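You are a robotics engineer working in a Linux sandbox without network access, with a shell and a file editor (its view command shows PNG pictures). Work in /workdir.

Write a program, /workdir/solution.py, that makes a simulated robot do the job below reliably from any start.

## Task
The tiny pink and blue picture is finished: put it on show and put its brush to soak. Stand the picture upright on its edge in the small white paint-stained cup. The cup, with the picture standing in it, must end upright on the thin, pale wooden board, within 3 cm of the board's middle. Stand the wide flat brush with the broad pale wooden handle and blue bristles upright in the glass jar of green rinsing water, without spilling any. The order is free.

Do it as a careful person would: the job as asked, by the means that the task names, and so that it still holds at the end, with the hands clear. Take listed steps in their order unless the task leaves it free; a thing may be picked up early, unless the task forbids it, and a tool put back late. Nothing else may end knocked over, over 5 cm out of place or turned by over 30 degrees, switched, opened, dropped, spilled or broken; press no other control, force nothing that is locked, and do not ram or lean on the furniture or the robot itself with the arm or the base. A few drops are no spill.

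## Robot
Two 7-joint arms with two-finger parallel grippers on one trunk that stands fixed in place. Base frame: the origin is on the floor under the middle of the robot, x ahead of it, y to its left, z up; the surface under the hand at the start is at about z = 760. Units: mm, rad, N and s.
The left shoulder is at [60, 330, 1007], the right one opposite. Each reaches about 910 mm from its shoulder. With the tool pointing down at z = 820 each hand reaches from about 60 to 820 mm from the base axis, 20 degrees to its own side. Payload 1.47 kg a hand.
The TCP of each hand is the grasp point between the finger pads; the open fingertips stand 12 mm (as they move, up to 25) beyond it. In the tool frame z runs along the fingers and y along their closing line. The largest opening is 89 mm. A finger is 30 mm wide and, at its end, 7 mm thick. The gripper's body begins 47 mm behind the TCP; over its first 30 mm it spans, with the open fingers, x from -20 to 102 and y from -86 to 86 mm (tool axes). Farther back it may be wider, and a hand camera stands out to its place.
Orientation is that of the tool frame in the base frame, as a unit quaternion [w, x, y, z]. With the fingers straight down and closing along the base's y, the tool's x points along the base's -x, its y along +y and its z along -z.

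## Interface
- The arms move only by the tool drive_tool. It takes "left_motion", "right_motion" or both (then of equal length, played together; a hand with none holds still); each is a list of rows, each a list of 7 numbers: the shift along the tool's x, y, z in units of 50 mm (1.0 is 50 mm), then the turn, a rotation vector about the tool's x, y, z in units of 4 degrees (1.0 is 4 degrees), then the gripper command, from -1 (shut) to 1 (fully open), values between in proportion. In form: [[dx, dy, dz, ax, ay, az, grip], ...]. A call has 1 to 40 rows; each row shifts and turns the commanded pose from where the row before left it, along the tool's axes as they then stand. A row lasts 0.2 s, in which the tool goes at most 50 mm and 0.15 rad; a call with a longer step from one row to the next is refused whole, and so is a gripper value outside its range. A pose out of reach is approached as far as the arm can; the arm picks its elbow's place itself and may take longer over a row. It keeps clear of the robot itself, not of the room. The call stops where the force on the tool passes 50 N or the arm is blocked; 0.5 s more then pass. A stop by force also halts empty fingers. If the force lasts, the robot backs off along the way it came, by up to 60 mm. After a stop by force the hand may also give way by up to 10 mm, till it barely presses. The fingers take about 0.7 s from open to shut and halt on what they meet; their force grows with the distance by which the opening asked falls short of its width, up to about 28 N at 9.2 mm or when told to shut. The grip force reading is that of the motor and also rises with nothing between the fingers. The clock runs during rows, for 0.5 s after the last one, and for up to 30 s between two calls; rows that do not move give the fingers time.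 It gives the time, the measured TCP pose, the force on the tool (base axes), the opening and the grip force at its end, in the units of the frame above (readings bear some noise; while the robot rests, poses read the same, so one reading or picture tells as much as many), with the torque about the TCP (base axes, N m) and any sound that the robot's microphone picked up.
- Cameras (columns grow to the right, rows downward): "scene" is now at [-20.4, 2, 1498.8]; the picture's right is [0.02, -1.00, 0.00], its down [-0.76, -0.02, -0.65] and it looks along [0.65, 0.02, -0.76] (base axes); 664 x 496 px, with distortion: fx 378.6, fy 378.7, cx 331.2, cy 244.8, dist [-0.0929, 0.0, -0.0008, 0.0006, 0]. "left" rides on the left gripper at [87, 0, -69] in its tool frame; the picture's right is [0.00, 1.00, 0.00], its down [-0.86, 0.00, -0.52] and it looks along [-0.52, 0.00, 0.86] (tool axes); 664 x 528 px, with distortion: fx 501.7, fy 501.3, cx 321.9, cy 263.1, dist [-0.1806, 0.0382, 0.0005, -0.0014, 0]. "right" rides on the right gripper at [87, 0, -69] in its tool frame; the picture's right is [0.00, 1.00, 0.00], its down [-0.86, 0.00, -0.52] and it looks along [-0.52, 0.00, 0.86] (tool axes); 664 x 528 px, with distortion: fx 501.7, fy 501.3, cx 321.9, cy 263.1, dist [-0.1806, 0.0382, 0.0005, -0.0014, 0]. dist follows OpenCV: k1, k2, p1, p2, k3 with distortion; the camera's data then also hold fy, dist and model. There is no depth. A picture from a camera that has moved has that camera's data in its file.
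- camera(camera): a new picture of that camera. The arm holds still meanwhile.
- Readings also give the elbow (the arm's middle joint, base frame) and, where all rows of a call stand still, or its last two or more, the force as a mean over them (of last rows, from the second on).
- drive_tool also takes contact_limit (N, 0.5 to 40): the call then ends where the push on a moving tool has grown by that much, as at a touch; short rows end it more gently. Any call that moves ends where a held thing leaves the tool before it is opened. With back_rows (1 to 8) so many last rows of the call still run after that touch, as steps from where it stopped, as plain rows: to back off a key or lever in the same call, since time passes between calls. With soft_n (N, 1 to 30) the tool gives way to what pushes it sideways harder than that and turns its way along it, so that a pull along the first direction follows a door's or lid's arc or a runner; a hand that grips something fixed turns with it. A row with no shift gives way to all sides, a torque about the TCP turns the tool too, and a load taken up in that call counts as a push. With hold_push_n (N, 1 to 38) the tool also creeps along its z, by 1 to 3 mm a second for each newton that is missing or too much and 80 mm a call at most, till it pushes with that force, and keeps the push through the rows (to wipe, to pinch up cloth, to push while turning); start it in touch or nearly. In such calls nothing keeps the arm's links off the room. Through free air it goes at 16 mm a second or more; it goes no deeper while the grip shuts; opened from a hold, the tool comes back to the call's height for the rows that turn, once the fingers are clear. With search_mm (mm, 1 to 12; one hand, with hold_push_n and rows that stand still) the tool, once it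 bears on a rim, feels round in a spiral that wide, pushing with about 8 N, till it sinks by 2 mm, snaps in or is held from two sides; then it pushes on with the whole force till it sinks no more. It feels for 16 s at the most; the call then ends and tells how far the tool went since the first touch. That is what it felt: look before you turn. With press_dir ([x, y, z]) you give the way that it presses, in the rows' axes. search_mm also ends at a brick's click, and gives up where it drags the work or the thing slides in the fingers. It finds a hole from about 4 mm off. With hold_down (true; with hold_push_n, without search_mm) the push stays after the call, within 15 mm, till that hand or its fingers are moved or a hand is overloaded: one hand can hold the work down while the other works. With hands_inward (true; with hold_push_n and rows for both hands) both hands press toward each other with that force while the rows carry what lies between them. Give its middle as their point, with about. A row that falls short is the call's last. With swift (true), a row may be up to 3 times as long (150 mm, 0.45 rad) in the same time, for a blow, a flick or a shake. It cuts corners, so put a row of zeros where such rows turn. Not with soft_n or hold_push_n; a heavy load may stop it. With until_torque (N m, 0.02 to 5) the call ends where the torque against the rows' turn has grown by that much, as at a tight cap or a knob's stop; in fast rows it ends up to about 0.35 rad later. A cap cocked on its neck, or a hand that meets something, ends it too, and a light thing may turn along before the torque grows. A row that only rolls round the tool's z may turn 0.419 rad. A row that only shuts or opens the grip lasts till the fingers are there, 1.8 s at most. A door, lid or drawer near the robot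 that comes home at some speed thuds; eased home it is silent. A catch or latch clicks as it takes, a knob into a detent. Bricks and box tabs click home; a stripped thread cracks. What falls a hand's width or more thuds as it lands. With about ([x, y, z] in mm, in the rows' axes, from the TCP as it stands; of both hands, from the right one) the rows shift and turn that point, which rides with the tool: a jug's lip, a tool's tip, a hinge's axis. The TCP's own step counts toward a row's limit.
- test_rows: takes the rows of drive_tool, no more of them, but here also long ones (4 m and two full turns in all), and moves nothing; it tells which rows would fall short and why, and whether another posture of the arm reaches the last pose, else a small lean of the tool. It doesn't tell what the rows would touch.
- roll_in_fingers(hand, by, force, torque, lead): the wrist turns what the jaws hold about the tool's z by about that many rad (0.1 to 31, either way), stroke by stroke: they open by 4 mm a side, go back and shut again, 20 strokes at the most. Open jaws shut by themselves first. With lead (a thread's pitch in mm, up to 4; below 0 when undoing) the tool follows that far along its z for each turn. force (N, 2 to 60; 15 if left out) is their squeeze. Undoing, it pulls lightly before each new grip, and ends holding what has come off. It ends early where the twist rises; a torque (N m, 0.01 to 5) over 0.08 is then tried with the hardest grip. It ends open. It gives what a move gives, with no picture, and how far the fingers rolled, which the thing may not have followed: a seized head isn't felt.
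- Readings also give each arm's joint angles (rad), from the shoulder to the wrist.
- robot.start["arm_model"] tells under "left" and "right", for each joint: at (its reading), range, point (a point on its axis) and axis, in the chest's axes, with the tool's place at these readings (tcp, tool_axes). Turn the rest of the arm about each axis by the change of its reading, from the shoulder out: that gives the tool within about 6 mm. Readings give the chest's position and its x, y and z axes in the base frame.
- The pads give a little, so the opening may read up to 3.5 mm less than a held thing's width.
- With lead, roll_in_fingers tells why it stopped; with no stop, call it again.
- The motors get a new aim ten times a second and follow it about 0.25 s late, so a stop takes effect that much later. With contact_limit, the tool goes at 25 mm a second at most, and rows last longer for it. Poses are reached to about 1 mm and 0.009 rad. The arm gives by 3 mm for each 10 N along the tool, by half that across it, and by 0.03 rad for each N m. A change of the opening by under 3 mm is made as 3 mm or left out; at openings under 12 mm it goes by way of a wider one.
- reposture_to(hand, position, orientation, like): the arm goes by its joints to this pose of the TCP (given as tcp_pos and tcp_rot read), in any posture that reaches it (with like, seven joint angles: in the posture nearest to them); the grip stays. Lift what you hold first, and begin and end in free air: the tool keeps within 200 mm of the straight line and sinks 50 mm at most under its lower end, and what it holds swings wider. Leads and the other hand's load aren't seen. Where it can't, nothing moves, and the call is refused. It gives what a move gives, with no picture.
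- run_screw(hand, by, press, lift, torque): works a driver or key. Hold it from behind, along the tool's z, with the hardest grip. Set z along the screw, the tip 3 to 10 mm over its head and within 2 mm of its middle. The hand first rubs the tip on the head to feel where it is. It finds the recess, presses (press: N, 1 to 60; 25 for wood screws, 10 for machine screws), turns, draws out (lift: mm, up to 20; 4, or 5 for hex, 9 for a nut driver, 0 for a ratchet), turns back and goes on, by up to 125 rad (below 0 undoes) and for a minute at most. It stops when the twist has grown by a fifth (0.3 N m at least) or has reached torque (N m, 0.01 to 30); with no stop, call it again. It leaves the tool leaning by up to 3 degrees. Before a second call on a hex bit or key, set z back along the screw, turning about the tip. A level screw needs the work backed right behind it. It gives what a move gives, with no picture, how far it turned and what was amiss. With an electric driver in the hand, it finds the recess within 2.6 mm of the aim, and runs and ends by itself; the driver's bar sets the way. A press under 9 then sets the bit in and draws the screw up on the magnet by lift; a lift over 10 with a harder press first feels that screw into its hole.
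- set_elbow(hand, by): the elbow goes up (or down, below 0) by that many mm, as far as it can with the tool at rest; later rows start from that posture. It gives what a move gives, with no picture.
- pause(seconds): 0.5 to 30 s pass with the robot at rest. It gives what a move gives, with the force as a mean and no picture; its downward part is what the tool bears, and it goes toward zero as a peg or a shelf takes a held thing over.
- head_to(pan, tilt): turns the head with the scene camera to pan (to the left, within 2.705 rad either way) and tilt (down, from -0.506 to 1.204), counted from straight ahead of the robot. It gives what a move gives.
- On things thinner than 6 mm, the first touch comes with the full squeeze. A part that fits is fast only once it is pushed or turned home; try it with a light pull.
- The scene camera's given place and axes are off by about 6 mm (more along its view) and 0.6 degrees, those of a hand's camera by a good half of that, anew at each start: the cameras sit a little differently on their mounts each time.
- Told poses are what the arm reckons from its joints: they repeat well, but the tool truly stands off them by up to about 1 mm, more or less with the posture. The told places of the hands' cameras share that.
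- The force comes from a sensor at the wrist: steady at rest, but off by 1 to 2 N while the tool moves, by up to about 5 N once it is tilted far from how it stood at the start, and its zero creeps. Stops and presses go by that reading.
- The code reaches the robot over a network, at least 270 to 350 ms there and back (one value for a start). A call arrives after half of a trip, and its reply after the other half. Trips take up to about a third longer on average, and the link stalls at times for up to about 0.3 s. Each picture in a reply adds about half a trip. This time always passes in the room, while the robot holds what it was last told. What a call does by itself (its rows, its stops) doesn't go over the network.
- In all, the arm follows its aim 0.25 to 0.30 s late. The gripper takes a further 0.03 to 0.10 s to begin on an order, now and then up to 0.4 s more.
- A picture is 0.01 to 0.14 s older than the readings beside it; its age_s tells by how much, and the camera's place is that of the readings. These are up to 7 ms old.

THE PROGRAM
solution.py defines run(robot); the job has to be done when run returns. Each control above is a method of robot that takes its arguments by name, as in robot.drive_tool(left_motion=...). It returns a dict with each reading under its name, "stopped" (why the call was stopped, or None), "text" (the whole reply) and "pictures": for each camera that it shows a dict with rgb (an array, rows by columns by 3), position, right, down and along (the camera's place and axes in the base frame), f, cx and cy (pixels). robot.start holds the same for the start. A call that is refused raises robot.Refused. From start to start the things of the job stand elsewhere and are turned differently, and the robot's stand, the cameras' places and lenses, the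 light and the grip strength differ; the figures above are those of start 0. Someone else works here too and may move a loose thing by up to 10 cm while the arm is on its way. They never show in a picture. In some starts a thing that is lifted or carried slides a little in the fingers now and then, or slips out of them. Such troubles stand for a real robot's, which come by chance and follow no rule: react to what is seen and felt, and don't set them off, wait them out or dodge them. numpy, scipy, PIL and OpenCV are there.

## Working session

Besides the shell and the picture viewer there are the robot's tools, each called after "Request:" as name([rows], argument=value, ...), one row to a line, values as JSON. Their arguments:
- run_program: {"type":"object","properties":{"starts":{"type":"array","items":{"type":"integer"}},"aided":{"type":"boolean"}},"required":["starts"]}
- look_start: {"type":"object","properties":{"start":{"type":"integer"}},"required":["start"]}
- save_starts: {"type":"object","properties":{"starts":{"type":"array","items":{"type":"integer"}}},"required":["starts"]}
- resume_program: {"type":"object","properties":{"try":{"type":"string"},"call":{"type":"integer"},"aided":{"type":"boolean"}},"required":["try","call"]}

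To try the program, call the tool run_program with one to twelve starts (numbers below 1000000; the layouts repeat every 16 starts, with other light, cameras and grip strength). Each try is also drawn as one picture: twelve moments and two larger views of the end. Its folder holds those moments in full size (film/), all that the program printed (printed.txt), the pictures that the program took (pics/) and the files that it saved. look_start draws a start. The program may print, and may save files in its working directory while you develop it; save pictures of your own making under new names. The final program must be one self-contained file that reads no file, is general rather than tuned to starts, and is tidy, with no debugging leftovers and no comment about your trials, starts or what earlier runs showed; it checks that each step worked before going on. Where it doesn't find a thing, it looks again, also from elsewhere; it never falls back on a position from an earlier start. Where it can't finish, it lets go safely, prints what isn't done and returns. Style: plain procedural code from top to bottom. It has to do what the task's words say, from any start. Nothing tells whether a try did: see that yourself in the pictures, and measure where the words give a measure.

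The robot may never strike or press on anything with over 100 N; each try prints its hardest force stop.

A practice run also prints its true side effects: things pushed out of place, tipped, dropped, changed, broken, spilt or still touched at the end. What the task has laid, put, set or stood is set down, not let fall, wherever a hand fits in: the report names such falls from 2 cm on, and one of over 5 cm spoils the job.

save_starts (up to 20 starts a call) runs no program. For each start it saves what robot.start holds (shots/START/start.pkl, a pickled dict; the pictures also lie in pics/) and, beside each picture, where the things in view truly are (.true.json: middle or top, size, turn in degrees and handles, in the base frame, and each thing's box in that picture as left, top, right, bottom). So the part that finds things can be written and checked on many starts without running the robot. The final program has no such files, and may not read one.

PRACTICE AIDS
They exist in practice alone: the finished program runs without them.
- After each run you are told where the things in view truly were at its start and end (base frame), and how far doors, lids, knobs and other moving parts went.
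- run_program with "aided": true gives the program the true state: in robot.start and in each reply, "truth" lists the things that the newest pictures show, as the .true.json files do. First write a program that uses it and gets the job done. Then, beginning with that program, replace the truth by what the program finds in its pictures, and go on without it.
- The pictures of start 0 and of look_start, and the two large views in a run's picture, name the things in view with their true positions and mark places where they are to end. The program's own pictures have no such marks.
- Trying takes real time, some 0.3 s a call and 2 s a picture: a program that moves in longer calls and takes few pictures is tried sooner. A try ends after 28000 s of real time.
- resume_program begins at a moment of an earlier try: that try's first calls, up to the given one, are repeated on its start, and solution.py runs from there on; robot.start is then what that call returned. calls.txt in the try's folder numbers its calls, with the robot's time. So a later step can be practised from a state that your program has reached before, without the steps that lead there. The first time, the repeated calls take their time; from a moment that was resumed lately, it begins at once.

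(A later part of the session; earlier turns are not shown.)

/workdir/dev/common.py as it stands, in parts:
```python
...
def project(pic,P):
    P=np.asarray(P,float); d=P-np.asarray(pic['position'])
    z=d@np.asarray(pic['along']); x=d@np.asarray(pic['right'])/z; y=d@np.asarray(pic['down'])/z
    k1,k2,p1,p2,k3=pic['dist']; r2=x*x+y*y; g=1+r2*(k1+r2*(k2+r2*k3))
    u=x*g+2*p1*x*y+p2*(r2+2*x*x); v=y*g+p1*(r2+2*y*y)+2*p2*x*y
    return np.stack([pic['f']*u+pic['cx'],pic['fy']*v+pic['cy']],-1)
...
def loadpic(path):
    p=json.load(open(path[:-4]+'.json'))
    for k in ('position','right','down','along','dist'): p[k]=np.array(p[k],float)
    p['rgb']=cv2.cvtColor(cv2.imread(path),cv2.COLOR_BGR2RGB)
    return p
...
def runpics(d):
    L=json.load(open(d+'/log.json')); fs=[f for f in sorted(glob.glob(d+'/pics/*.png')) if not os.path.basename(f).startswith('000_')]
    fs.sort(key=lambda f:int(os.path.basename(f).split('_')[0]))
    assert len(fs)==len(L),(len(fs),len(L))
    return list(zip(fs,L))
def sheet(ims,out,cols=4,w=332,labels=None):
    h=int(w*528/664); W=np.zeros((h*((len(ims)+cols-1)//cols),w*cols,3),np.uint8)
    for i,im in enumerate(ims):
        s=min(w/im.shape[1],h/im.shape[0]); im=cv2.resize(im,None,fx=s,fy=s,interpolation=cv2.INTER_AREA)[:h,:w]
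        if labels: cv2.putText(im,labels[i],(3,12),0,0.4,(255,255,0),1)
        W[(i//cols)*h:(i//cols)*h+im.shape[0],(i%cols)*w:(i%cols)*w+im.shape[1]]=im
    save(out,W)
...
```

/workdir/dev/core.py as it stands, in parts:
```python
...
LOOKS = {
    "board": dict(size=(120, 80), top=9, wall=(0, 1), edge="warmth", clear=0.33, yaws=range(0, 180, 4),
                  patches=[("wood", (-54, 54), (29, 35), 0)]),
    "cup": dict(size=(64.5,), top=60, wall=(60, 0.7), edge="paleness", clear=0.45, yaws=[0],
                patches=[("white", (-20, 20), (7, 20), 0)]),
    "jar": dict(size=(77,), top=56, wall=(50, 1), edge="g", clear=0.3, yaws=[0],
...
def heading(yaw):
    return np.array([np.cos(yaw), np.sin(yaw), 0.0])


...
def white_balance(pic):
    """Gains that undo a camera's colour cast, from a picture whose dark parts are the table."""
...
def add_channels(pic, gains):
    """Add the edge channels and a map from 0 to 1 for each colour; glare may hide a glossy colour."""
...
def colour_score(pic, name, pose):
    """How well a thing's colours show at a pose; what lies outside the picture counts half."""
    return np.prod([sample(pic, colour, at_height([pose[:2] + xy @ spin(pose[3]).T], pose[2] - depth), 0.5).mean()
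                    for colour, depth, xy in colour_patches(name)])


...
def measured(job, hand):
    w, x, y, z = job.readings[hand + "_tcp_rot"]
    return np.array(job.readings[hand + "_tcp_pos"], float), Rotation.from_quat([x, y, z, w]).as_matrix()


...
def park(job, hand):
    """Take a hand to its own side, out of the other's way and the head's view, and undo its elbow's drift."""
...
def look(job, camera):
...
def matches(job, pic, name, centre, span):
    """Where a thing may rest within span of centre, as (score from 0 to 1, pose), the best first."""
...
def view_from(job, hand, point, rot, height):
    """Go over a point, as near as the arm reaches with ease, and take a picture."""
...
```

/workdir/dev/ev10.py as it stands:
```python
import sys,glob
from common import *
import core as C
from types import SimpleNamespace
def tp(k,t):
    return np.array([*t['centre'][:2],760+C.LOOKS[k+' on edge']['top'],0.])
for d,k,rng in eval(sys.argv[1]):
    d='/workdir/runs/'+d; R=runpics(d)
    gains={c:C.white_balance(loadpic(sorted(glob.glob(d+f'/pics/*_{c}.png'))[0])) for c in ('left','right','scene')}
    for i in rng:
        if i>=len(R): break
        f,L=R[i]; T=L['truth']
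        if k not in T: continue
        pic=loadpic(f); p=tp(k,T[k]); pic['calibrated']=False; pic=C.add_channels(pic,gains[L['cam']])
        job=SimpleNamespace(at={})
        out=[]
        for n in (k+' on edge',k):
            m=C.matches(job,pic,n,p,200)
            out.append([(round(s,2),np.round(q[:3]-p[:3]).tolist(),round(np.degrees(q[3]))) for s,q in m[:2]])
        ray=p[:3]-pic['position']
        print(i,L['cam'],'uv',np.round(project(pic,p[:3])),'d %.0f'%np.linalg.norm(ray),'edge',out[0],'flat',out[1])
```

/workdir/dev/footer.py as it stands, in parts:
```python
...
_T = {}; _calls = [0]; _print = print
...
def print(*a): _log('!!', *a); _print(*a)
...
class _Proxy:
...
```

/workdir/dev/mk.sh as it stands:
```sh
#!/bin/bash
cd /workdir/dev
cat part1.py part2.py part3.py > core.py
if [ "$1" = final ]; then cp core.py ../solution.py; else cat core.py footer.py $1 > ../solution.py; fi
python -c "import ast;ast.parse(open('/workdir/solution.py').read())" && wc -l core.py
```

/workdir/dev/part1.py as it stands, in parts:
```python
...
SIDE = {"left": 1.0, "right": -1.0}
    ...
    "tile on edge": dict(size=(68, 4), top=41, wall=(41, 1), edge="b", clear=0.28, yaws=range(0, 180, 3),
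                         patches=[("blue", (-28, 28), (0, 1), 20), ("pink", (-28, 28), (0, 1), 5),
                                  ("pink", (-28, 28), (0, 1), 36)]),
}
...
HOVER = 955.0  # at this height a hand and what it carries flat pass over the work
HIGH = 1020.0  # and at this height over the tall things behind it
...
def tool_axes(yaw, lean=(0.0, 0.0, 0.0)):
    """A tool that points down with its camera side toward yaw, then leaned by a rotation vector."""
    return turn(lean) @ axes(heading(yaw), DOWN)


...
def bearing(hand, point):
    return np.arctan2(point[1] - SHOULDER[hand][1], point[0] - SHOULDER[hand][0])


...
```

```bash
cd /workdir/dev; cat > x_views.py <<'EOF'

def _views(robot):
    robot = _Proxy(robot)
    job = SimpleNamespace(robot=robot, readings=robot.start, opening=dict.fromkeys(SIDE, 88.0), camera_shift={}, grips={}, load=None, at={}, stood=set())
    job.aim = {hand: measured(job, hand) for hand in SIDE}
    job.gains = dict.fromkeys(['left','right','scene'], np.ones(3))
    for h in SIDE: park(job, h)
    look(job, 'scene')
    name = 'tile' if _T['tile']['tilt'] == 90 and _T['tile']['centre'][2] < 790 else 'brush'
    p = np.array(_T[name]['centre'], float)
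    for hand in SIDE:
        for swing in (-1.6, -0.8, 0, 0.8, 1.6, 2.4):
            rot = tool_axes(bearing(hand, p) + swing)
            view_from(job, hand, p + 25 * rot[:, 0], rot, HOVER if hand == 'left' else HIGH)
run = _views
EOF
./mk.sh x_views.py; sed -n 90,100p ../runs/024_start119/calls.txt | cut -c1-150; sed -n 128,138p ../runs/024_start118/calls.txt | cut -c1-150;  grep -n "^7[5-9] \|^8[0-9] \|^!!" ../runs/024_start119/log.txt | head -22 | cut -c1-170
```

```text
864 core.py
90 222.8 s drive_tool
91 224.7 s drive_tool
92 228.3 s drive_tool
93 231.2 s drive_tool
94 235.9 s drive_tool
95 236.3 s camera
96 241.2 s drive_tool
97 241.6 s camera
98 246.3 s drive_tool
99 249.8 s drive_tool
100 250.2 s camera
128 291.9 s camera
129 294.5 s drive_tool
130 297.4 s drive_tool
131 298.5 s drive_tool
132 299.8 s drive_tool
133 303.2 s drive_tool
134 308.1 s drive_tool
135 309.2 s drive_tool
136 312.8 s drive_tool
137 313.1 s camera
138 318.5 s drive_tool
125:!! Setback: the tile has been moved
127:75   PIC 27 scene survey
134:76 189.7 pick_flat/close_look R [383.9, -33.2, 955.5] w 57.1 0.1 F [-0.1, -0.1, -0.1] q7 0.161 E [82.0, -314.0, 1303.0]  
135:77   PIC 28 right pick_flat/close_look
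137:78 192.2 pick_flat/move R [372.9, -39.9, 925.7] w 57.1 0.2 F [-0.4, 0.0, 0.0] q7 0.157 E [80.0, -316.0, 1304.0]  
138:79 194.1 pick_flat/move R [373.6, -40.4, 830.3] w 57.1 0.1 F [-0.5, 0.0, 0.0] q7 0.133 E [114.0, -277.0, 1295.0]  
139:80   PIC 29 right pick_flat/confirm
141:81 197.1 pick_flat/feel R [373.1, -40.6, 796.1] w 57.1 0.0 F [-0.2, -0.1, -0.4] q7 0.112 E [129.0, -260.0, 1288.0]  
142:82 200.3 pick_flat/feel R [372.8, -40.4, 782.0] w 57.1 0.1 F [-0.6, -0.2, 0.2] q7 0.108 E [136.0, -252.0, 1284.0] TOUCH 
143:83 201.4 pick_flat/move R [372.8, -41.3, 784.0] w 57.1 0.0 F [-0.3, 0.0, -0.3] q7 0.127 E [135.0, -253.0, 1284.0]  
144:84 202.9 pick_flat/grip/set_fingers R [373.1, -41.0, 785.3] w 41.2 26.1 F [-0.7, -0.6, 2.3] q7 0.126 E [135.0, -253.0, 1285.0]  
146:85 206.4 pick_flat/move R [373.1, -40.4, 955.4] w 41.2 26.5 F [-0.3, 0.0, -0.3] q7 0.162 E [73.0, -322.0, 1304.0]  
147:86 211.7 hand_over/move R [399.9, -99.9, 944.3] w 41.2 25.5 F [-1.0, -0.5, -1.1] q7 1.23 E [40.0, -368.0, 1301.0]  
148:87 216.3 hand_over/move L [399.9, -5.1, 1008.3] w 29.7 0.0 F [-0.1, 0.7, -0.6] q7 0.017 E [67.0, 379.0, 1301.0]  
149:88 219.9 hand_over/feel L [400.1, -48.5, 965.6] w 29.7 0.2 F [-0.1, 0.8, -0.5] q7 -0.138 E [89.0, 327.0, 1303.0]  
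150:89 221.5 hand_over/grip/set_fingers L [400.5, -47.9, 965.1] w 4.0 23.9 F [0.7, 2.6, -0.3] q7 -0.136 E [89.0, 327.0, 1303.0]  
155:!! Setback: the tile has slipped in the left hand
202:!! Setback: the tile is nowhere to be seen
248:!! Setback: the tile is nowhere to be seen
294:!! Setback: the tile is nowhere to be seen
340:!! Setback: the tile is nowhere to be seen
386:!! Setback: the tile is nowhere to be seen
```

Request:
resume_program(try="024_start119", call=94, aided=true)

```text
start 119: the program ran to its end; ended at 282 s after 27 calls; force stops 0; side effects: none; picture: runs/025_start119/film.png
truly, at the start (base frame, mm): acrylic picture tile middle [358.0, 44.0, 762.0], turned 64.0 degrees; white mixing cup middle [639.0, -45.0, 790.0], turned 97.0 degrees; birch plaque middle [336.0, 194.0, 764.0], turned 167.0 degrees; flat wash brush middle [489.0, -40.0, 763.0], turned -53.0 degrees; rinsing jar middle [639.0, 66.0, 812.0], turned 139.0 degrees; frosted mixing slab middle [370.0, 330.0, 763.0], turned -95.0 degrees; paint palette middle [364.0, -271.0, 765.0], turned -86.0 degrees; sponge middle [520.0, 380.0, 776.0]; crumpled paper wad middle [497.0, -276.0, 780.0], turned -90.0 degrees; water mister trigger middle [750.0, 221.0, 940.0], turned to -0.0 degrees (shut 0.0, open 20.0); green yarn loop middle [535.0, -204.0, 765.0]; slate bottle cap middle [662.0, -234.0, 857.0], turned -110.0 degrees; green round brush middle [363.0, -338.0, 763.0], turned 4.0 degrees; grey crochet hook middle [564.0, -253.0, 763.0], turned 101.0 degrees; teal filbert brush middle [459.0, -332.0, 766.0], turned 25.0 degrees; blue pencil middle [556.0, -263.0, 763.0], turned 98.0 degrees
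truly, at the end (base frame, mm): acrylic picture tile middle [459.0, -79.0, 780.0], turned 138.0 degrees; white mixing cup middle [336.0, 195.0, 799.0], turned 133.0 degrees; birch plaque middle [336.0, 194.0, 764.0], turned 167.0 degrees; flat wash brush middle [489.0, -40.0, 763.0], turned -53.0 degrees; rinsing jar middle [639.0, 66.0, 812.0], turned 139.0 degrees; green yarn loop middle [535.0, -204.0, 765.0]; crumpled paper wad middle [497.0, -276.0, 780.0], turned -90.0 degrees; slate bottle cap middle [662.0, -234.0, 857.0], turned -110.0 degrees; frosted mixing slab middle [370.0, 330.0, 763.0], turned -95.0 degrees; paint palette middle [364.0, -271.0, 765.0], turned -86.0 degrees; grey crochet hook middle [564.0, -253.0, 763.0], turned 101.0 degrees; rust bottle cap middle [712.0, -189.0, 857.0], turned -170.0 degrees; blue pencil middle [556.0, -263.0, 763.0], turned 98.0 degrees; slate paint bottle middle [662.0, -234.0, 821.0], turned -110.0 degrees; purple flat brush middle [728.0, -37.0, 838.0], turned -167.0 degrees; sponge middle [520.0, 380.0, 776.0]
truly, parts that move: water mister trigger turns from 0 (shut) to 20 (open) degrees: -0 at the start, -0 to -0 on the way, -0 at the end
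```

Request:
resume_program(try="024_start118", call=136, aided=true)

```text
start 118: the program ran to its end; ended at 357 s after 27 calls; force stops 0; side effects: none; picture: runs/026_start118/film.png
truly, at the start (base frame, mm): acrylic picture tile middle [313.0, 19.0, 762.0], turned 153.0 degrees; white mixing cup middle [432.0, -78.0, 790.0], turned -9.0 degrees; birch plaque middle [415.0, 143.0, 764.0], turned 164.0 degrees; flat wash brush middle [296.0, -99.0, 763.0], turned 160.0 degrees; rinsing jar middle [554.0, 111.0, 812.0], turned -67.0 degrees; crumpled paper wad middle [447.0, -276.0, 780.0], turned -90.0 degrees; paint palette middle [314.0, -271.0, 765.0], turned -86.0 degrees; slate bottle cap middle [612.0, -234.0, 857.0], turned -110.0 degrees; green yarn loop middle [485.0, -204.0, 765.0]; water mister trigger middle [700.0, 221.0, 940.0], turned to -0.0 degrees (shut 0.0, open 20.0); teal filbert brush middle [409.0, -332.0, 766.0], turned 25.0 degrees; green round brush middle [313.0, -338.0, 763.0], turned 4.0 degrees; navy bottle cap middle [625.0, -301.0, 857.0], turned -50.0 degrees; blue pencil middle [506.0, -263.0, 763.0], turned 98.0 degrees; grey crochet hook middle [514.0, -253.0, 763.0], turned 101.0 degrees; slate paint bottle middle [612.0, -234.0, 821.0], turned -110.0 degrees
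truly, at the end (base frame, mm): acrylic picture tile middle [418.0, 144.0, 808.0], turned -118.0 degrees; white mixing cup middle [417.0, 144.0, 799.0], turned 7.0 degrees; birch plaque middle [415.0, 143.0, 764.0], turned 164.0 degrees; flat wash brush middle [338.0, -80.0, 768.0], turned -45.0 degrees; rinsing jar middle [554.0, 111.0, 812.0], turned -67.0 degrees; paint palette middle [314.0, -271.0, 765.0], turned -86.0 degrees; frosted mixing slab middle [320.0, 330.0, 763.0], turned -95.0 degrees; sponge middle [470.0, 380.0, 776.0]; green yarn loop middle [485.0, -204.0, 765.0]; crumpled paper wad middle [447.0, -276.0, 780.0], turned -90.0 degrees; green round brush middle [313.0, -338.0, 763.0], turned 4.0 degrees; teal filbert brush middle [409.0, -332.0, 766.0], turned 25.0 degrees; grey crochet hook middle [514.0, -253.0, 763.0], turned 101.0 degrees; blue pencil middle [506.0, -263.0, 763.0], turned 98.0 degrees; slate bottle cap middle [612.0, -234.0, 857.0], turned -110.0 degrees; slate blue brush middle [302.0, -360.0, 763.0], turned 14.0 degrees
truly, parts that move: water mister trigger turns from 0 (shut) to 20 (open) degrees: -0 at the start, -0 to -0 on the way, -0 at the end
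```

```bash
cd /workdir/dev; ls ../runs/025_start119/pics | head -8; cat > ev11.py <<'EOF'
import sys,glob
from common import *
import core as C
from types import SimpleNamespace
ims=[];lab=[]
for d,g,k,yaw in eval(sys.argv[1]):
    d='/workdir/runs/'+d
    L=json.load(open(d+'/log.json')); fs=sorted(glob.glob(d+'/pics/*.png'),key=lambda f:int(os.path.basename(f).split('_')[0]))[-len(L):]
    gains={c:C.white_balance(loadpic(f'/workdir/runs/{g}/pics/000_{c}.png')) for c in ('left','right','scene')}
    for i,(f,l) in enumerate(zip(fs,L)):
        T=l['truth']
        if k not in T: continue
        pic=loadpic(f); p=np.array([*T[k]['centre'][:2],760+C.LOOKS[k+' on edge']['top'],0.]); pic['calibrated']=False; pic=C.add_channels(pic,gains[l['cam']])
        job=SimpleNamespace(at={}); out=[]
        for n in (k+' on edge',k):
            m=C.matches(job,pic,n,p,130)
            out.append([(round(float(s),2),round(float(C.colour_score(pic,n,q)),2),np.round(q[:3]-p[:3]).tolist(),round(np.degrees(q[3]))) for s,q in m[:1]])
        ray=p[:3]-pic['position']; ang=np.degrees(np.arctan2(ray@C.heading(np.radians(yaw+90)),-ray[2]))
        print(i,l['cam'],'side angle %.0f'%ang,'edge',out[0],'flat',out[1])
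        u,v=np.round(project(pic,p[:3]+(0,0,-15 if k=='tile' else 0))).astype(int); h=(75 if k=='tile' else 150) if l['cam']!='scene' else 30
        if k=='tile' and len(ims)<36:
            cr=lambda a:cv2.resize(cv2.getRectSubPix(a,(2*h,2*h),(float(u),float(v))),(260,260),interpolation=cv2.INTER_CUBIC)
            ims+= [cr(pic['rgb']),cr((np.dstack([pic['pink'],pic['pink']*0,pic['blue']])*255).astype(np.uint8))]; lab+=[f'{i} {ang:.0f}','']
sheet(ims,'m1.png',cols=6,w=260,labels=lab)
EOF
python ev11.py "[('025_start119','024_start119','tile',138),('026_start118','024_start118','brush',-45)]"
```

```text
124_scene.json
124_scene.png
126_left.json
126_left.png
128_left.json
128_left.png
130_left.json
130_left.png
0 scene side angle -21 edge [] flat []
1 left side angle -26 edge [] flat []
2 left side angle -20 edge [] flat []
3 left side angle -1 edge [] flat []
4 left side angle 19 edge [] flat []
5 left side angle 26 edge [(0.2, 0.2, [4.0, -3.0, 4.0], 138)] flat []
6 left side angle 20 edge [] flat []
7 right side angle -7 edge [] flat []
8 right side angle 10 edge [] flat []
9 right side angle 20 edge [] flat []
10 right side angle 18 edge [] flat []
11 right side angle 5 edge [] flat []
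12 right side angle -12 edge [] flat []
0 scene side angle 16 edge [(0.59, 0.97, [5.0, 2.0, -2.0], 316)] flat []
1 left side angle 23 edge [(0.32, 0.45, [1.0, 2.0, -1.0], 315)] flat []
2 left side angle 20 edge [(0.45, 0.64, [-1.0, 2.0, -0.0], 315)] flat []
3 left side angle 5 edge [(0.83, 1.0, [-3.0, 3.0, -5.0], 315)] flat []
4 left side angle -14 edge [(0.55, 0.76, [2.0, -3.0, 4.0], 315)] flat []
5 left side angle -24 edge [(0.7, 0.9, [1.0, -2.0, -1.0], 315)] flat [(0.16, 0.74, [1.0, -2.0, -2.0], 314)]
6 left side angle -20 edge [(0.75, 0.96, [3.0, -2.0, -1.0], 315)] flat [(0.13, 0.63, [2.0, -3.0, -1.0], 315)]
7 right side angle 1 edge [(0.91, 1.0, [-4.0, 3.0, -4.0], 315)] flat []
8 right side angle -13 edge [(0.39, 0.89, [-2.0, -1.0, 0.0], 315)] flat []
9 right side angle -20 edge [(0.73, 0.94, [-1.0, -2.0, -0.0], 315)] flat [(0.14, 0.61, [-2.0, -3.0, -3.0], 314)]
10 right side angle -15 edge [(0.56, 0.96, [-0.0, 3.0, 8.0], 315)] flat []
11 right side angle -1 edge [(0.97, 1.0, [3.0, -1.0, -1.0], 315)] flat []
12 right side angle 14 edge [(0.34, 0.81, [3.0, 1.0, -1.0], 314)] flat []
```

View /workdir/dev/m1.png

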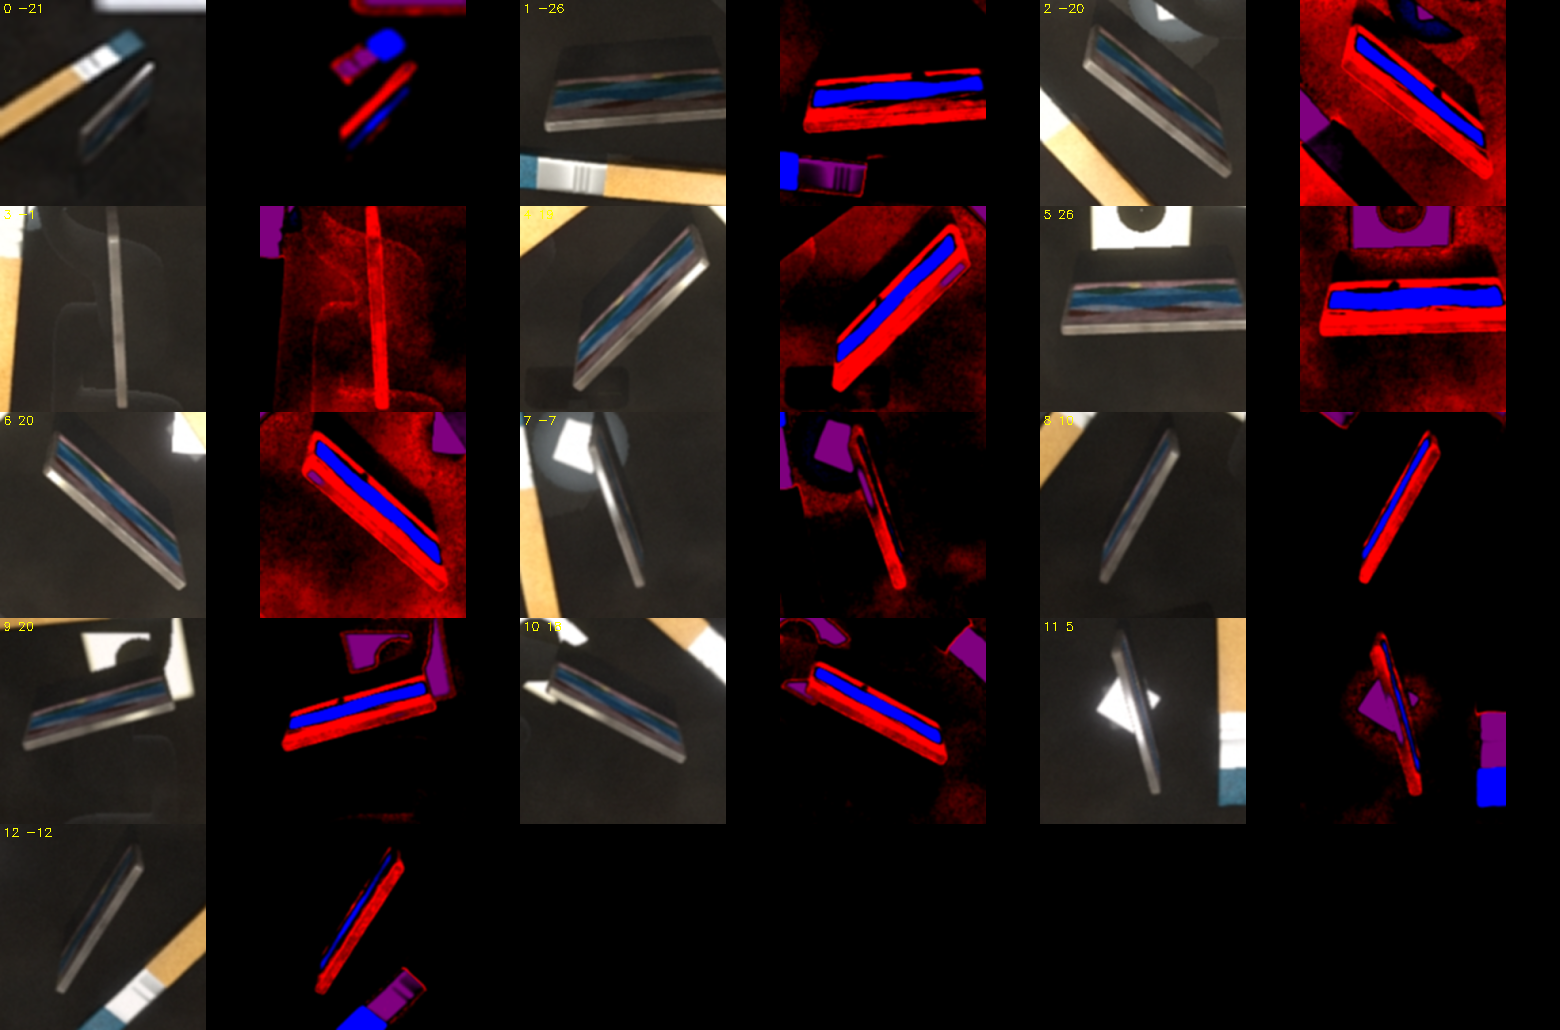

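```bash
cd /workdir/dev; python - <<'EOF'
def sub(f,a,b):
    s=open(f).read(); assert s.count(a)==1,(f,a,s.count(a)); open(f,'w').write(s.replace(a,b))
sub('part1.py','''patches=[("blue", (-28, 28), (0, 1), 20), ("pink", (-28, 28), (0, 1), 5),
                                  ("pink", (-28, 28), (0, 1), 36)]),''','''patches=[("blue", (-28, 28), (0, 1), 24), ("pink", (-28, 28), (0, 1), 3)]),''')
EOF
./mk.sh; python ev11.py "[('025_start119','024_start119','tile',138)]";  python ev10.py "[('024_start119','tile',range(30,48))]"
```

```text
863 core.py
0 scene side angle -21 edge [(0.24, 0.38, [-5.0, -8.0, -0.0], 139)] flat []
1 left side angle -26 edge [(0.84, 0.84, [-6.0, 3.0, 4.0], 138)] flat []
2 left side angle -20 edge [(0.6, 0.68, [-8.0, 4.0, -5.0], 138)] flat []
3 left side angle -1 edge [(0.16, 0.24, [-57.0, -134.0, -21.0], 5)] flat []
4 left side angle 19 edge [(0.78, 0.84, [-4.0, -5.0, -5.0], 138)] flat []
5 left side angle 26 edge [(0.9, 0.9, [4.0, -3.0, 4.0], 138)] flat []
6 left side angle 20 edge [(0.77, 0.77, [7.0, -3.0, -5.0], 138)] flat []
7 right side angle -7 edge [] flat []
8 right side angle 10 edge [(0.29, 0.3, [5.0, 1.0, 5.0], 139)] flat []
9 right side angle 20 edge [(0.71, 0.71, [3.0, 5.0, 6.0], 139)] flat []
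10 right side angle 18 edge [(0.67, 0.7, [-1.0, 3.0, -2.0], 139)] flat []
11 right side angle 5 edge [] flat []
12 right side angle -12 edge [] flat []
30 scene uv [368. 248.] d 848 edge [(np.float64(0.22), [-5.0, -9.0, -0.0], 139)] flat []
31 left uv [557. 295.] d 362 edge [(np.float64(0.91), [-3.0, -3.0, 4.0], 138)] flat []
32 right uv [200. 368.] d 348 edge [] flat []
33 left uv [745. 309.] d 461 edge [] flat []
34 left uv [351.   9.] d 338 edge [] flat []
35 right uv [354.  84.] d 324 edge [(np.float64(0.18), [1.0, 4.0, 5.0], 139)] flat []
36 left uv [692. -14.] d 435 edge [] flat []
37 left uv [ 837. -350.] d 340 edge [] flat []
38 left uv [751. 264.] d 422 edge [] flat []
39 left uv [ -61. -882.] d 320 edge [] flat []
40 left uv [-109.  267.] d 422 edge [] flat [(np.float64(0.13), [35.0, 134.0, -27.0], 0), (np.float64(0.13), [20.0, 148.0, -27.0], 89)]
41 scene uv [368. 248.] d 848 edge [(np.float64(0.22), [-5.0, -9.0, 0.0], 139)] flat []
42 left uv [554. 294.] d 360 edge [(np.float64(0.91), [-3.0, -3.0, 4.0], 138)] flat []
43 right uv [199. 367.] d 349 edge [] flat []
44 left uv [745. 310.] d 460 edge [] flat []
45 left uv [351.   5.] d 339 edge [] flat []
46 right uv [354.  86.] d 326 edge [(np.float64(0.17), [2.0, 4.0, 4.0], 139)] flat []
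47 left uv [691. -15.] d 435 edge [] flat []
```

```bash
cd /workdir/dev; for dd in 0 2; do sed -i -E "s/\(\"wood\", \(-68, 18\), \(0, 1\), [0-9]+\), \(\"white\", \(30, 48\), \(0, 1\), [0-9]+\)/(\"wood\", (-68, 18), (0, 1), $dd), (\"white\", (30, 48), (0, 1), $dd)/; s/\(\"blue\", \(59, 69\), \(0, 1\), [0-9]+\)/(\"blue\", (59, 69), (0, 1), $dd)/" part1.py; ./mk.sh; python ev11.py "[('026_start118','024_start118','brush',-45)]" 2>&1 | grep side; done; cat ev5.py
```

```text
863 core.py
0 scene side angle 16 edge [(0.22, 0.52, [6.0, 1.0, -0.0], 316)] flat []
1 left side angle 23 edge [(0.73, 1.0, [1.0, 2.0, -1.0], 315)] flat []
2 left side angle 20 edge [(0.7, 1.0, [-1.0, 2.0, -0.0], 315)] flat []
3 left side angle 5 edge [(0.83, 1.0, [-3.0, 3.0, -5.0], 315)] flat []
4 left side angle -14 edge [(0.73, 1.0, [2.0, -3.0, 3.0], 315)] flat []
5 left side angle -24 edge [(0.78, 1.0, [1.0, -2.0, -1.0], 315)] flat [(0.16, 0.74, [1.0, -2.0, -2.0], 314)]
6 left side angle -20 edge [(0.78, 1.0, [3.0, -2.0, -1.0], 315)] flat [(0.13, 0.63, [2.0, -3.0, -1.0], 315)]
7 right side angle 1 edge [(0.91, 1.0, [-4.0, 3.0, -4.0], 315)] flat []
8 right side angle -13 edge [(0.44, 1.0, [-2.0, -1.0, 0.0], 315)] flat []
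9 right side angle -20 edge [(0.78, 1.0, [-0.0, -2.0, -0.0], 315)] flat [(0.14, 0.61, [-2.0, -3.0, -3.0], 314)]
10 right side angle -15 edge [(0.58, 1.0, [-0.0, 3.0, 8.0], 315)] flat []
11 right side angle -1 edge [(0.97, 1.0, [3.0, -1.0, -1.0], 315)] flat []
12 right side angle 14 edge [(0.42, 1.0, [3.0, 1.0, -1.0], 314)] flat []
863 core.py
0 scene side angle 16 edge [(0.34, 0.74, [5.0, 2.0, -0.0], 316)] flat []
1 left side angle 23 edge [(0.73, 1.0, [1.0, 2.0, -1.0], 315)] flat []
2 left side angle 20 edge [(0.7, 1.0, [-1.0, 2.0, -0.0], 315)] flat []
3 left side angle 5 edge [(0.83, 1.0, [-3.0, 3.0, -5.0], 315)] flat []
4 left side angle -14 edge [(0.78, 1.0, [2.0, -3.0, 4.0], 315)] flat []
5 left side angle -24 edge [(0.78, 1.0, [1.0, -2.0, -1.0], 315)] flat [(0.16, 0.74, [1.0, -2.0, -2.0], 314)]
6 left side angle -20 edge [(0.78, 1.0, [3.0, -2.0, -1.0], 315)] flat [(0.13, 0.63, [2.0, -3.0, -1.0], 315)]
7 right side angle 1 edge [(0.91, 1.0, [-4.0, 3.0, -4.0], 315)] flat []
8 right side angle -13 edge [(0.44, 1.0, [-2.0, -1.0, 0.0], 315)] flat []
9 right side angle -20 edge [(0.78, 1.0, [-1.0, -2.0, -0.0], 315)] flat [(0.14, 0.61, [-2.0, -3.0, -3.0], 314)]
10 right side angle -15 edge [(0.58, 1.0, [-0.0, 3.0, 8.0], 315)] flat []
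11 right side angle -1 edge [(0.97, 1.0, [3.0, -1.0, -1.0], 315)] flat []
12 right side angle 14 edge [(0.42, 1.0, [3.0, 1.0, -1.0], 314)] flat []
from common import *
import core as V, sys, collections
from types import SimpleNamespace as NS
from scipy.spatial.transform import Rotation
from multiprocessing import Pool
cv2.setNumThreads(1)
def one(d):
    out=[]
    m=[l for l in open(d+'/log.txt') if l.strip().startswith('calibrate')]
    sh=eval(m[-1][m[-1].index('{'):],{'array':np.array}); T={}
    for i,(f,l) in enumerate(runpics(d)):
        T.update(l['truth'])
        if i>60 or (l['cam']!='scene' and (i%2 or l['cam'] not in sh)): continue
        pic=loadpic(f); pic['calibrated']=l['cam']!='scene'
        if l['cam']!='scene':
            w,x,y,z=l['tcp'][1]; R=Rotation.from_quat([x,y,z,w]).as_matrix()
            pic['position']=pic['position']+R@sh[l['cam']]; c=l['tcp'][0]; span=180
            if c[2]<940: continue
        else: c=(480,40); span=360
        pic=V.add_channels(pic,V.white_balance(loadpic(d+'/pics/000_'+l['cam']+'.png'))); job=NS(at={})
        if 'board' in T: job.at['board']=np.r_[T['board']['centre'][:2],769,np.radians(T['board']['yaw'])]
        for k in V.LOOKS:
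            ms=V.matches(job,pic,k,c,span); t=T.get(k); n=f"{d.split('/')[-1].replace('_start','/')}:{i}"
            if t is None: continue
            ok=[np.hypot(*(p[:2]-t['centre'][:2]))<35 for s,p in ms]
            resting=t.get('tilt',0)<5 and t['foot_top_z'][0]<771
            for (s,p),o in zip(ms,ok):
                if not o: out.append((l['cam']=='scene',k,'false',round(s,2),n,np.round(p[:2]).tolist())); break
            if l['cam']=='scene' and resting: out.append((True,k,'true',round(ms[ok.index(True)][0],2) if any(ok) else 0,n,ok.index(True) if any(ok) else -1))
    return out
ds=sorted(sum([glob.glob('../runs/'+a+'*') for a in sys.argv[1:]],[]))
R=sum(Pool(2).map(one,ds),[])
S=collections.defaultdict(list)
for r in R: S[r[:3]].append((float(r[3]),)+r[4:])
for k in sorted(S):
    v=sorted(S[k]); print(k,len(v),'med',v[len(v)//2][0],v[-4:] if k[2]=='false' else v[:4], collections.Counter(x[2] for x in v) if k[2]=='true' else '')
```

```bash
cd /workdir/dev; dd=3; sed -i -E "s/\(\"wood\", \(-68, 18\), \(0, 1\), [0-9]+\), \(\"white\", \(30, 48\), \(0, 1\), [0-9]+\)/(\"wood\", (-68, 18), (0, 1), $dd), (\"white\", (30, 48), (0, 1), $dd)/; s/\(\"blue\", \(59, 69\), \(0, 1\), [0-9]+\)/(\"blue\", (59, 69), (0, 1), $dd)/" part1.py; ./mk.sh; cat > ev12.py <<'EOF'
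from common import *
import core as V, sys, collections
from types import SimpleNamespace as NS
from multiprocessing import Pool
cv2.setNumThreads(1)
def one(d):
    out=[]; T={}; ns=0
    G={c:V.white_balance(loadpic(d+'/pics/000_'+c+'.png')) for c in ('left','right','scene')}
    for i,(f,l) in enumerate(runpics(d)):
        T.update(l['truth'])
        if i>56: break
        pic=loadpic(f); pic['calibrated']=False
        if l['cam']!='scene':
            c=l['tcp'][0]; span=200
            if c[2]<940 or (i%2 and 'leads' not in l['tag']): continue
        else:
            c=(480,40); span=360; ns+=1
            if ns>3: continue
        pic=V.add_channels(pic,G[l['cam']]); job=NS(at={})
        for k in ('tile','brush'):
            ms=V.matches(job,pic,k+' on edge',c,span); n=f"{d.split('/')[-1].replace('_start','/')}:{i}"
            seen=set()
            for s,p in ms:
                near=[a for a,t in T.items() if np.hypot(*(p[:2]-t['centre'][:2]))<50]
                kind='self' if k in near else 'other'
                if kind not in seen: out.append((l['cam']=='scene',k,kind,round(float(s),2),n,np.round(p[:2]).tolist(),near)); seen.add(kind)
    return out
ds=sorted(sum([glob.glob('../runs/'+a+'*') for a in sys.argv[1:]],[]))
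R=sum(Pool(2).map(one,ds),[])
S=collections.defaultdict(list)
for r in R: S[r[:3]].append(r[3:])
for k in sorted(S):
    v=sorted(S[k]); print(k,len(v),'med',v[len(v)//2][0],v[-7:])
EOF
time python ev12.py 023 024_start12 024_start118
```

```text
863 core.py
(False, 'brush', 'other') 9 med 0.15 [(0.1, '023/115:44', [309.0, -184.0], []), (0.12, '023/115:42', [311.0, -180.0], []), (0.15, '024/123:24', [531.0, -19.0], ['cup', 'board']), (0.17, '023/108:26', [622.0, 146.0], []), (0.18, '023/111:12', [294.0, -398.0], []), (0.26, '023/111:10', [300.0, -393.0], []), (0.3, '023/111:8', [305.0, -392.0], [])]
(False, 'brush', 'self') 85 med 0.42 [(0.94, '024/122:8', [364.0, -96.0], ['brush']), (0.97, '024/122:4', [364.0, -90.0], ['brush']), (1.0, '023/110:22', [366.0, -185.0], ['brush']), (1.0, '023/111:28', [433.0, -22.0], ['brush']), (1.0, '023/115:18', [491.0, -97.0], ['brush']), (1.0, '023/115:20', [485.0, -108.0], ['brush']), (1.0, '023/115:4', [488.0, -104.0], ['brush'])]
(False, 'tile', 'other') 40 med 0.12 [(0.15, '024/118:45', [353.0, -283.0], []), (0.16, '023/110:28', [357.0, -209.0], ['brush']), (0.16, '023/110:30', [356.0, -210.0], []), (0.16, '023/111:23', [354.0, -284.0], []), (0.16, '023/111:6', [338.0, -329.0], []), (0.21, '024/123:30', [682.0, -125.0], []), (0.22, '023/117:4', [453.0, -282.0], [])]
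(False, 'tile', 'self') 48 med 0.18 [(0.37, '023/110:8', [242.0, -21.0], ['tile']), (0.37, '023/113:16', [391.0, 45.0], ['tile']), (0.4, '023/117:10', [429.0, -25.0], ['tile']), (0.45, '023/112:18', [391.0, 25.0], ['tile']), (0.46, '023/115:4', [548.0, 7.0], ['tile']), (0.46, '024/121:4', [275.0, -65.0], ['tile']), (0.52, '024/121:8', [294.0, -61.0], ['tile'])]
(True, 'brush', 'other') 8 med 0.13 [(0.1, '024/123:0', [562.0, -62.0], ['board']), (0.11, '023/113:19', [802.0, 61.0], []), (0.11, '024/122:0', [311.0, -327.0], []), (0.13, '023/110:0', [797.0, -1.0], []), (0.13, '023/110:16', [797.0, -1.0], []), (0.13, '024/122:19', [817.0, 64.0], []), (0.14, '024/122:16', [817.0, 64.0], [])]
(True, 'brush', 'self') 45 med 0.24 [(1.0, '023/111:43', [429.0, -25.0], ['brush']), (1.0, '023/111:46', [429.0, -25.0], ['brush']), (1.0, '023/112:0', [508.0, -94.0], ['brush']), (1.0, '023/112:16', [508.0, -94.0], ['brush']), (1.0, '023/112:19', [508.0, -94.0], ['brush']), (1.0, '024/121:0', [432.0, -46.0], ['brush']), (1.0, '024/121:16', [432.0, -46.0], ['brush'])]
(True, 'tile', 'other') 29 med 0.12 [(0.13, '024/121:16', [800.0, -73.0], []), (0.14, '023/109:19', [839.0, -85.0], []), (0.14, '023/111:46', [811.0, -43.0], []), (0.14, '024/121:19', [800.0, -73.0], []), (0.15, '023/113:19', [802.0, -16.0], []), (0.15, '023/114:16', [820.0, 9.0], []), (0.24, '023/110:0', [782.0, -76.0], [])]
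(True, 'tile', 'self') 30 med 0.27 [(0.41, '023/113:0', [366.0, 38.0], ['tile']), (0.41, '023/117:0', [391.0, -28.0], ['tile']), (0.41, '023/117:20', [391.0, -28.0], ['tile']), (0.43, '023/117:17', [391.0, -28.0], ['tile']), (0.44, '023/108:0', [304.0, 157.0], ['tile']), (0.44, '023/108:16', [304.0, 157.0], ['tile']), (0.49, '023/108:19', [304.0, 156.0], ['tile'])]
real	1m46.652s
user	3m22.596s
sys	0m1.567s
```

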